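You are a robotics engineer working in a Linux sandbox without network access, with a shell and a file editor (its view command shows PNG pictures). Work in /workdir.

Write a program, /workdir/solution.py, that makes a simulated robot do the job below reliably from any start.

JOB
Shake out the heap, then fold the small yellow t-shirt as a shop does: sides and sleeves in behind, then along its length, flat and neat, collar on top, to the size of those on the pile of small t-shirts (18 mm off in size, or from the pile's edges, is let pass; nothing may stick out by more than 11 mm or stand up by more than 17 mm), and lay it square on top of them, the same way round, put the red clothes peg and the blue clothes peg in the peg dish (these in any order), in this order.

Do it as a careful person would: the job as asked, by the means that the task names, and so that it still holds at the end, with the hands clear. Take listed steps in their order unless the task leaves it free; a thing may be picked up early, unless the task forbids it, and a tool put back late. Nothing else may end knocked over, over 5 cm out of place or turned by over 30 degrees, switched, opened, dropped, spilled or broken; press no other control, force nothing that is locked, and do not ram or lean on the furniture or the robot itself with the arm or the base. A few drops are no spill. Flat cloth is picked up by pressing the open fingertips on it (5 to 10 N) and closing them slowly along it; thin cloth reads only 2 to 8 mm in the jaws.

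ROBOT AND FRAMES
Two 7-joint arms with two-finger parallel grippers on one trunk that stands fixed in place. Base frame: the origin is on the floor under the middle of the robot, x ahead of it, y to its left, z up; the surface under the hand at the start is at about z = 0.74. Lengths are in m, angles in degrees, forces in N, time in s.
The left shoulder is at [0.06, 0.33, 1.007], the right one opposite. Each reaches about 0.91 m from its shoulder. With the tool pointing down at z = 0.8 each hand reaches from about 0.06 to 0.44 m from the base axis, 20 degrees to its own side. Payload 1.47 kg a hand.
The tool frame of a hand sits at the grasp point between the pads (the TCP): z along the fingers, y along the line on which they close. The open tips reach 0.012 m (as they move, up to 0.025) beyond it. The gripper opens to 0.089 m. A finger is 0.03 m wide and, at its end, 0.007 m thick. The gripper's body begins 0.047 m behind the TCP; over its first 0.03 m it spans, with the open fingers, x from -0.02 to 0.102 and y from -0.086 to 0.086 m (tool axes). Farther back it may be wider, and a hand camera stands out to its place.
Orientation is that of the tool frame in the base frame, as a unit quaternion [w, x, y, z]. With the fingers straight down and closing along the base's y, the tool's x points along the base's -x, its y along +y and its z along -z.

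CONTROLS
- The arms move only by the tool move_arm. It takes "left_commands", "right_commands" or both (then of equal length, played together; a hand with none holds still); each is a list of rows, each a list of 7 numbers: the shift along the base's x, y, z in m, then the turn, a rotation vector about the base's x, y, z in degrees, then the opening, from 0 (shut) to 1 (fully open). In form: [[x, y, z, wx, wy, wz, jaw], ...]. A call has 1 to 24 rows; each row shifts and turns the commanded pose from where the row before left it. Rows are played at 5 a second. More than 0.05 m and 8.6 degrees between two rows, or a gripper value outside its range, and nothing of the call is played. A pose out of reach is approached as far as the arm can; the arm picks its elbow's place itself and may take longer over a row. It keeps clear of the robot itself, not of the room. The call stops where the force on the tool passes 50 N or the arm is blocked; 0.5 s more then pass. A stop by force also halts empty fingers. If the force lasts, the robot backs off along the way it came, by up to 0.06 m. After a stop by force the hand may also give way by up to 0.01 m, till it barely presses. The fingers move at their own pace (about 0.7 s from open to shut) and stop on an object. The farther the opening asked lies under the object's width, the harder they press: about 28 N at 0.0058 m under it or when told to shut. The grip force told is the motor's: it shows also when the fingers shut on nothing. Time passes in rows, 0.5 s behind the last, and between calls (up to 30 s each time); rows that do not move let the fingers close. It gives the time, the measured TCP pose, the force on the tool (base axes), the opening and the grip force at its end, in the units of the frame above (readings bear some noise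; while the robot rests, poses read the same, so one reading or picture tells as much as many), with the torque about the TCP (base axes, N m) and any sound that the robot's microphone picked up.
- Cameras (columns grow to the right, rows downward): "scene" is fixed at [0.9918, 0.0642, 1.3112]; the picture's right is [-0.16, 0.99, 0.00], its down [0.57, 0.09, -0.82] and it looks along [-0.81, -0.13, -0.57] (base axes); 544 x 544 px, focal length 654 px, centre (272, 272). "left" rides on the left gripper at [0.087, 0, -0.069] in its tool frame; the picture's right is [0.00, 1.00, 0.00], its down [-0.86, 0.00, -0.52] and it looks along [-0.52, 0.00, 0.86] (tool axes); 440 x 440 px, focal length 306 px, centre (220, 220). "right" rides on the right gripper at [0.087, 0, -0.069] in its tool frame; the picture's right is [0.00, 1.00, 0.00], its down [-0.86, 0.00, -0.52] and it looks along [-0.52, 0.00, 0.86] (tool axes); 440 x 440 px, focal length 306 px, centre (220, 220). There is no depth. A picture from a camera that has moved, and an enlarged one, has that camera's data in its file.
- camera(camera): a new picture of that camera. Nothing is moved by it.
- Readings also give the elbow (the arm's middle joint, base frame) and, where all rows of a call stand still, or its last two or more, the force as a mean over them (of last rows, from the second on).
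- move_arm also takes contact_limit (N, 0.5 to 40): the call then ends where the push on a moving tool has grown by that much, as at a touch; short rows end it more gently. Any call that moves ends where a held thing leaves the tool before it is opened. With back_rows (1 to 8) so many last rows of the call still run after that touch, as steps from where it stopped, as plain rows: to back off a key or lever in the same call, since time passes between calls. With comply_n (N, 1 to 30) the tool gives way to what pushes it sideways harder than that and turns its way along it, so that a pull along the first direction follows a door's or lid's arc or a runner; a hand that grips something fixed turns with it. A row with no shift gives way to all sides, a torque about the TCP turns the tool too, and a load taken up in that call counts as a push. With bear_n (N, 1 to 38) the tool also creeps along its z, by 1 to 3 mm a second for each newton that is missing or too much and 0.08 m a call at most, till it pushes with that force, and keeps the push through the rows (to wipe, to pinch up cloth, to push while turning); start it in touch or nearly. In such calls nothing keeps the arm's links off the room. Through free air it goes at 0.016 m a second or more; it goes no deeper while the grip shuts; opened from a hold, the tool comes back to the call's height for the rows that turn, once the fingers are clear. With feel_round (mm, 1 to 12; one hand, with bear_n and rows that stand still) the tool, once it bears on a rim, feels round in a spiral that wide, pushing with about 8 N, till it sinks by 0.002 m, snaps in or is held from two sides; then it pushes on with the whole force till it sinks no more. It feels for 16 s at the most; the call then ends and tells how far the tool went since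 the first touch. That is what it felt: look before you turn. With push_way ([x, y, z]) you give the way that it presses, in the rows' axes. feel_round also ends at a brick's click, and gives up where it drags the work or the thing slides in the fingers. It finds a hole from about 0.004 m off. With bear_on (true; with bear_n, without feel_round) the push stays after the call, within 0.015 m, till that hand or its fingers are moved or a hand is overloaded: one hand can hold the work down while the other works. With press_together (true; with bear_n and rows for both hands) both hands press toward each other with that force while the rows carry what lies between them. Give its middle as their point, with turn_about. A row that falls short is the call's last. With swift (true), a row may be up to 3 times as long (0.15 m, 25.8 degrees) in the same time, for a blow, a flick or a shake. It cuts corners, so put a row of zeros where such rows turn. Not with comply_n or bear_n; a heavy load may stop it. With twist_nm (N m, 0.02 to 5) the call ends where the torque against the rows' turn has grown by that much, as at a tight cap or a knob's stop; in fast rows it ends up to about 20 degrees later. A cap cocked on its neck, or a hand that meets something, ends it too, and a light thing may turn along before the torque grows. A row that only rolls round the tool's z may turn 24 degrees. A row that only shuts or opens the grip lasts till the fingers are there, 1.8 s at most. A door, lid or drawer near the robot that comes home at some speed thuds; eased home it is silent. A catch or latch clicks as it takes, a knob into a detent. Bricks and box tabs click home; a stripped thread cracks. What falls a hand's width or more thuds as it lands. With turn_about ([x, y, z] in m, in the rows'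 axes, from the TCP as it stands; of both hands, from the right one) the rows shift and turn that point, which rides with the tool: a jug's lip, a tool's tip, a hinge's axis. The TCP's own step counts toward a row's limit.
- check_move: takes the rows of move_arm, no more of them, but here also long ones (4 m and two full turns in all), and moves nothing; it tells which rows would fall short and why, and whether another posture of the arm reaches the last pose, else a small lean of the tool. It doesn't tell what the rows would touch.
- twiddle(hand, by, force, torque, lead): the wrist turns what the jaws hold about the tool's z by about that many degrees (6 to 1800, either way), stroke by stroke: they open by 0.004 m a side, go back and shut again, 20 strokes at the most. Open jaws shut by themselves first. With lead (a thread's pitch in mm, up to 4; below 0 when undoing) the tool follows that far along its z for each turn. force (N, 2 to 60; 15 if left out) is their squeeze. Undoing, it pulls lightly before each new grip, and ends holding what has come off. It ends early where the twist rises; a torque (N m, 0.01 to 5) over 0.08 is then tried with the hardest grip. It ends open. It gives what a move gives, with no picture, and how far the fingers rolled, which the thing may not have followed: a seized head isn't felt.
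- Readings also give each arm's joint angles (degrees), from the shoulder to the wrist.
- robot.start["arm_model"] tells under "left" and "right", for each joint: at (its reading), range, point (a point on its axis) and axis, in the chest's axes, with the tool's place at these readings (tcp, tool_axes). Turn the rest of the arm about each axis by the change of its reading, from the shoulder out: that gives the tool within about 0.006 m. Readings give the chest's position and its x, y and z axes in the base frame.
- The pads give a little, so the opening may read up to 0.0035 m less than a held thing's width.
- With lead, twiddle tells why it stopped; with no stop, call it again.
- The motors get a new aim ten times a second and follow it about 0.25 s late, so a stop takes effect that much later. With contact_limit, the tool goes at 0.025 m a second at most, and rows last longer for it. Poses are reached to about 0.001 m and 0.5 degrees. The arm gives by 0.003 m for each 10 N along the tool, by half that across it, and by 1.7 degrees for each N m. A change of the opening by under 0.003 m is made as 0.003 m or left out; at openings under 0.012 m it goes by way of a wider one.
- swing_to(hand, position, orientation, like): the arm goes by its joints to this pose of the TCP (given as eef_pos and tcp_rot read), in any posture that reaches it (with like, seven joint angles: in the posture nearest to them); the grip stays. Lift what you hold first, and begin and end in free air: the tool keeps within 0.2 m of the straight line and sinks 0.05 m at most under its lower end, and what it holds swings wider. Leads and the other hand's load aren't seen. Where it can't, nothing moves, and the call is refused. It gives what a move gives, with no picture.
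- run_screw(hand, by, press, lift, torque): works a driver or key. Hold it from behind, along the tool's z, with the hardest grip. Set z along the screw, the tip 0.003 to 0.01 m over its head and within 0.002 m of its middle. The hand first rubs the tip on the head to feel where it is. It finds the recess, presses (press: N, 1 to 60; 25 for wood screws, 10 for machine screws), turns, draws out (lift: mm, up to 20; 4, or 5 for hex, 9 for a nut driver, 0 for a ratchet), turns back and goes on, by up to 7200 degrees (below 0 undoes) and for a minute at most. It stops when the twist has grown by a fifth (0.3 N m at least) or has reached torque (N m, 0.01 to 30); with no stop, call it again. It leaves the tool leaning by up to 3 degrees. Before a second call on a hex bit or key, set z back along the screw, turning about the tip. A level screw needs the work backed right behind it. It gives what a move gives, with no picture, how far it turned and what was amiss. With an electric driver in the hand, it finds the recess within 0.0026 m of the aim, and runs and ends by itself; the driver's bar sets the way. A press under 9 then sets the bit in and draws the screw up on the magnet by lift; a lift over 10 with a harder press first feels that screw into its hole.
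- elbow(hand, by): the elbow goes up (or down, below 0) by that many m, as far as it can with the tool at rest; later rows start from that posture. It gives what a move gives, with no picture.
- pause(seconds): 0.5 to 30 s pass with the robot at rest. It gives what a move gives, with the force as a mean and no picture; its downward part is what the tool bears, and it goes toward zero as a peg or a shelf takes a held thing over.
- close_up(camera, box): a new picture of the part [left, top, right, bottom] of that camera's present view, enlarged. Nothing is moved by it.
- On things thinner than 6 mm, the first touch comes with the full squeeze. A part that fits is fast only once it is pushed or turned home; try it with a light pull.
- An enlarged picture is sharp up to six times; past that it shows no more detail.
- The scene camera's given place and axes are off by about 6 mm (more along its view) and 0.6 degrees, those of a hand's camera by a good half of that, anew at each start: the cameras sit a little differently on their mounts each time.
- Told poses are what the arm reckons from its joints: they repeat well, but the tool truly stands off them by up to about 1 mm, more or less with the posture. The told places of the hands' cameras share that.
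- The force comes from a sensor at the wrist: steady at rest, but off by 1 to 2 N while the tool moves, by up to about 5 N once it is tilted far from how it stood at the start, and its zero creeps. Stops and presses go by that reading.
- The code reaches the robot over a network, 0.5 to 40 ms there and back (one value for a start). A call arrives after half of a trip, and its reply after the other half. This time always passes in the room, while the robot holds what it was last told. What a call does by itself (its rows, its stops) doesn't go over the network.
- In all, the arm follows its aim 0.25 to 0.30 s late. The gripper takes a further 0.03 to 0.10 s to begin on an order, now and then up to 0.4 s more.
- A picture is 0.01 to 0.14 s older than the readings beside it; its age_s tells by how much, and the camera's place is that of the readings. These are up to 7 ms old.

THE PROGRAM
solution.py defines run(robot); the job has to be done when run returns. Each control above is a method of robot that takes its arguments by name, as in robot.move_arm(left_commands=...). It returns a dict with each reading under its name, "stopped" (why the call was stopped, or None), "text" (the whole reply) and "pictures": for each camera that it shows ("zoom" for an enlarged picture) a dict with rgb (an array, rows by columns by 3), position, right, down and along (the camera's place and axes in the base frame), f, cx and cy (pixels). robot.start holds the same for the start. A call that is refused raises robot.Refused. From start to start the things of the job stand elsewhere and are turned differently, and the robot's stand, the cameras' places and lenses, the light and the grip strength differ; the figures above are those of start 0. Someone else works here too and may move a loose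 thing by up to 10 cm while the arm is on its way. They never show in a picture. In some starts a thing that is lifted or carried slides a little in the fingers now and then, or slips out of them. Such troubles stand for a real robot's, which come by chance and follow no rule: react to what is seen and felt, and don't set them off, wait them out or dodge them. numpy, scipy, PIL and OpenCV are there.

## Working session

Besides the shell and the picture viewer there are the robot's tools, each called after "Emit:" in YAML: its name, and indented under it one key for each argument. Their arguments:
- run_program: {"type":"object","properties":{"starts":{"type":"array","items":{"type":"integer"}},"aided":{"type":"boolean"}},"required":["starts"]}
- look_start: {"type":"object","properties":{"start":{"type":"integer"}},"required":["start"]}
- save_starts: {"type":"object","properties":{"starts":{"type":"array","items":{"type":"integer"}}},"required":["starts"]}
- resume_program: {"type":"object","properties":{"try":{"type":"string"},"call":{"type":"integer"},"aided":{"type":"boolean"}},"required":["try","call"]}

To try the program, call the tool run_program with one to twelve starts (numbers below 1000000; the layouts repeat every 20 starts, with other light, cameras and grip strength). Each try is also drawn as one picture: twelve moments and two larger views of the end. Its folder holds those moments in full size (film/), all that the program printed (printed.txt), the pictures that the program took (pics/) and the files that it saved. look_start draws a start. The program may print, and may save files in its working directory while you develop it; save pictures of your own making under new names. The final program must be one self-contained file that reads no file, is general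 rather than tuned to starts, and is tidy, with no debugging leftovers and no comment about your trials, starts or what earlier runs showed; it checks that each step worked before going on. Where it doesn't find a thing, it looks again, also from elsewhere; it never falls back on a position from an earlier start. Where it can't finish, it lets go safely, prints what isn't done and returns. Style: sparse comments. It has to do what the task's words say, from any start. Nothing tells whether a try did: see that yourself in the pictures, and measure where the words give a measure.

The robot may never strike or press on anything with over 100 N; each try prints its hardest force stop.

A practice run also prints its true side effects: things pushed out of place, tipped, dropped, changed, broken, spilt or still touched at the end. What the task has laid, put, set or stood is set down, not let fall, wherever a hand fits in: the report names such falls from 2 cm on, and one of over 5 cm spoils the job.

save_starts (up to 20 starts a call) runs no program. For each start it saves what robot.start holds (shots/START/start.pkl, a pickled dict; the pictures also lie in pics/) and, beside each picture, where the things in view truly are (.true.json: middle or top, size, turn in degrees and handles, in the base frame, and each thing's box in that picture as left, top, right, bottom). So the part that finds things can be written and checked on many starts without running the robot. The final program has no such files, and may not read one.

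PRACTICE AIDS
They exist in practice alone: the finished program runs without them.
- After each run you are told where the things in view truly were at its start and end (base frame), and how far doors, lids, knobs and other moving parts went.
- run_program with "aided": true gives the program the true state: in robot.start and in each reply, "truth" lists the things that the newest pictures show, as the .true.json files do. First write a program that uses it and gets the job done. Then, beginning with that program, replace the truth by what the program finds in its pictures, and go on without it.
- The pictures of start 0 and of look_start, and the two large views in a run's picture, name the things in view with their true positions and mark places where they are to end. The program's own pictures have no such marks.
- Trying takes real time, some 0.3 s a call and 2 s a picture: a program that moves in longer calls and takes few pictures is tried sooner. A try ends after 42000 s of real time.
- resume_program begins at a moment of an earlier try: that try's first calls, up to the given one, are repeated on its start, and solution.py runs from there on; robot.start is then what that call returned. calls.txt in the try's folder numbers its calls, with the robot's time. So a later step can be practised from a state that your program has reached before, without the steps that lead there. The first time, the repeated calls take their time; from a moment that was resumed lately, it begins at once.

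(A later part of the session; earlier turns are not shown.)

View /workdir/w/b.png

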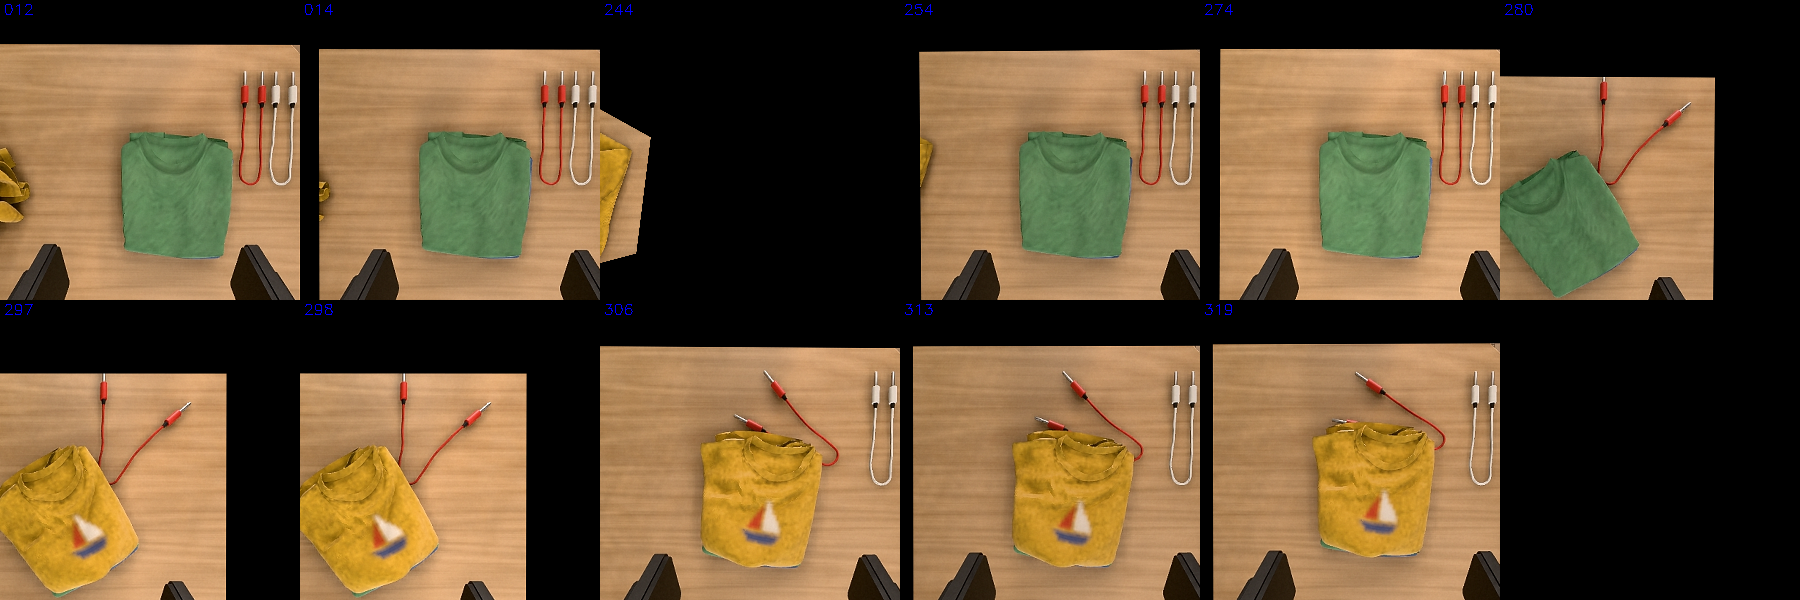

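```bash
cd /workdir; cmp solution.py w/final_034.py && echo same; diff runs/033_start1000/solution.py solution.py; grep -n "def push_pile" -A17 solution.py; grep -n "def plan_push" -A22 solution.py
```

```text
same
146c146
< PATIENCE = 420
---
> PATIENCE = 900
1249c1249
<     def peg_grip(self, view, colour, xy, heading):
---
>     def peg_grip(self, view, colour, xy, heading, margin):
1257c1257
<             return 3 * beyond(0.006 - room.gap([at(p, 0) for p in tips])) + 0.4 * abs(along) + abs(across) - width / 2
---
>             return 3 * beyond(margin - room.gap([at(p, 0) for p in tips])) + 0.4 * abs(along) + abs(across) - width / 2
1282c1282
<             xy, opening, along = self.peg_grip(self.view, colour, lying, heading)
---
>             xy, opening, along = self.peg_grip(self.view, colour, lying, heading, 0.006 + 0.004 * attempt)
1115:    def push_pile(self, goal, wanted):
1116-        arms = self.arms
1117-        tilts, stops, expected, spin = self.plan_push(goal, wanted)
1118-        for clear in (0.02, 0.045):
1119-            (start, rot, jaw), (end, _, _) = (pusher(xy - clear * way(a), a, *tilts) for xy, a in stops[::4])
1120-            if not arms.travel({'right': (start + 0.1 * UP, rot, jaw)}):
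1121-                break
1122-            arms.move({'right': [(start + 0.045 * UP, rot)]})
1123-            if arms.move({'right': [(start, rot)]}, 0.02, contact_limit=6):
1124-                self.pile_home = self.pile_home or (self.pile, angle(self.pile_axis))
1125-                arms.move({'right': [pusher(*stop, *tilts) for stop in stops] + [(end + 0.003 * UP,), (end + 0.1 * UP,)]}, 0.025)
1126-                self.pile, self.pile_axis = expected, way(angle(self.pile_axis) + spin)
1127-                break
1128-        self.find_pile(around(self.pile, 0.2))
1129-
1130-    def restore_pile(self):
1131-        """Pushes the pile back to where it stood."""
1132-        if not self.pile_home:
1094:    def plan_push(self, goal, wanted):
1095-        """The push on an edge of the pile that takes it nearest to a place and axis: its lean and its stops."""
1096-        shift, turn = goal - self.pile, wrap(wanted - angle(self.pile_axis))
1097-        shares, plans = np.linspace(0, 1, 5), []
1098-        for quarter, skew in product(range(4), range(-24, 25, 6)):
1099-            normal, depth, spin = angle(self.pile_axis) + 90 * quarter, self.size[quarter % 2] / 2, turn
1100-            for _ in range(2):
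1101-                far = max(0.003, shift @ way(normal + skew + spin / 2))
1102-                spin = np.clip(turn, -4 - 200 * far, 4 + 200 * far)
1103-            middles = self.pile + far * (shares * way(normal + skew + spin * shares / 2)).T
1104-            aside = -depth * np.tan(np.radians(skew)) - 0.0064 * np.radians(spin) / max(far, 0.05)
1105-            stops = [(m - depth * way(a) + aside * leftof(way(a)), a) for m, a in zip(middles, normal + spin * shares)]
1106-            options = [(16, 0)] * bool(abs(wrap(normal - azimuth('right', stops[0][0]))) < 110) + BACKWARD
1107-            tilts = next((t for t in options if all(0.16 < stretch('right', *pusher(*s, *t)[:2]) < 0.614 for s in stops[::4])), None)
1108-            if tilts:
1109-                cost = norm(goal - middles[-1]) + 0.0015 * abs(turn - spin) + 0.0001 * abs(skew) + 0.0004 * beyond(abs(tilts[1]), -tilts[0])
1110-                plans.append((cost, tilts, stops, middles[-1], spin))
1111-        if not plans:
1112-            raise Unfinished('the pile is out of reach')
1113-        return min(plans, key=lambda plan: plan[0])[1:]
1114-
1115-    def push_pile(self, goal, wanted):
1116-        arms = self.arms
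```

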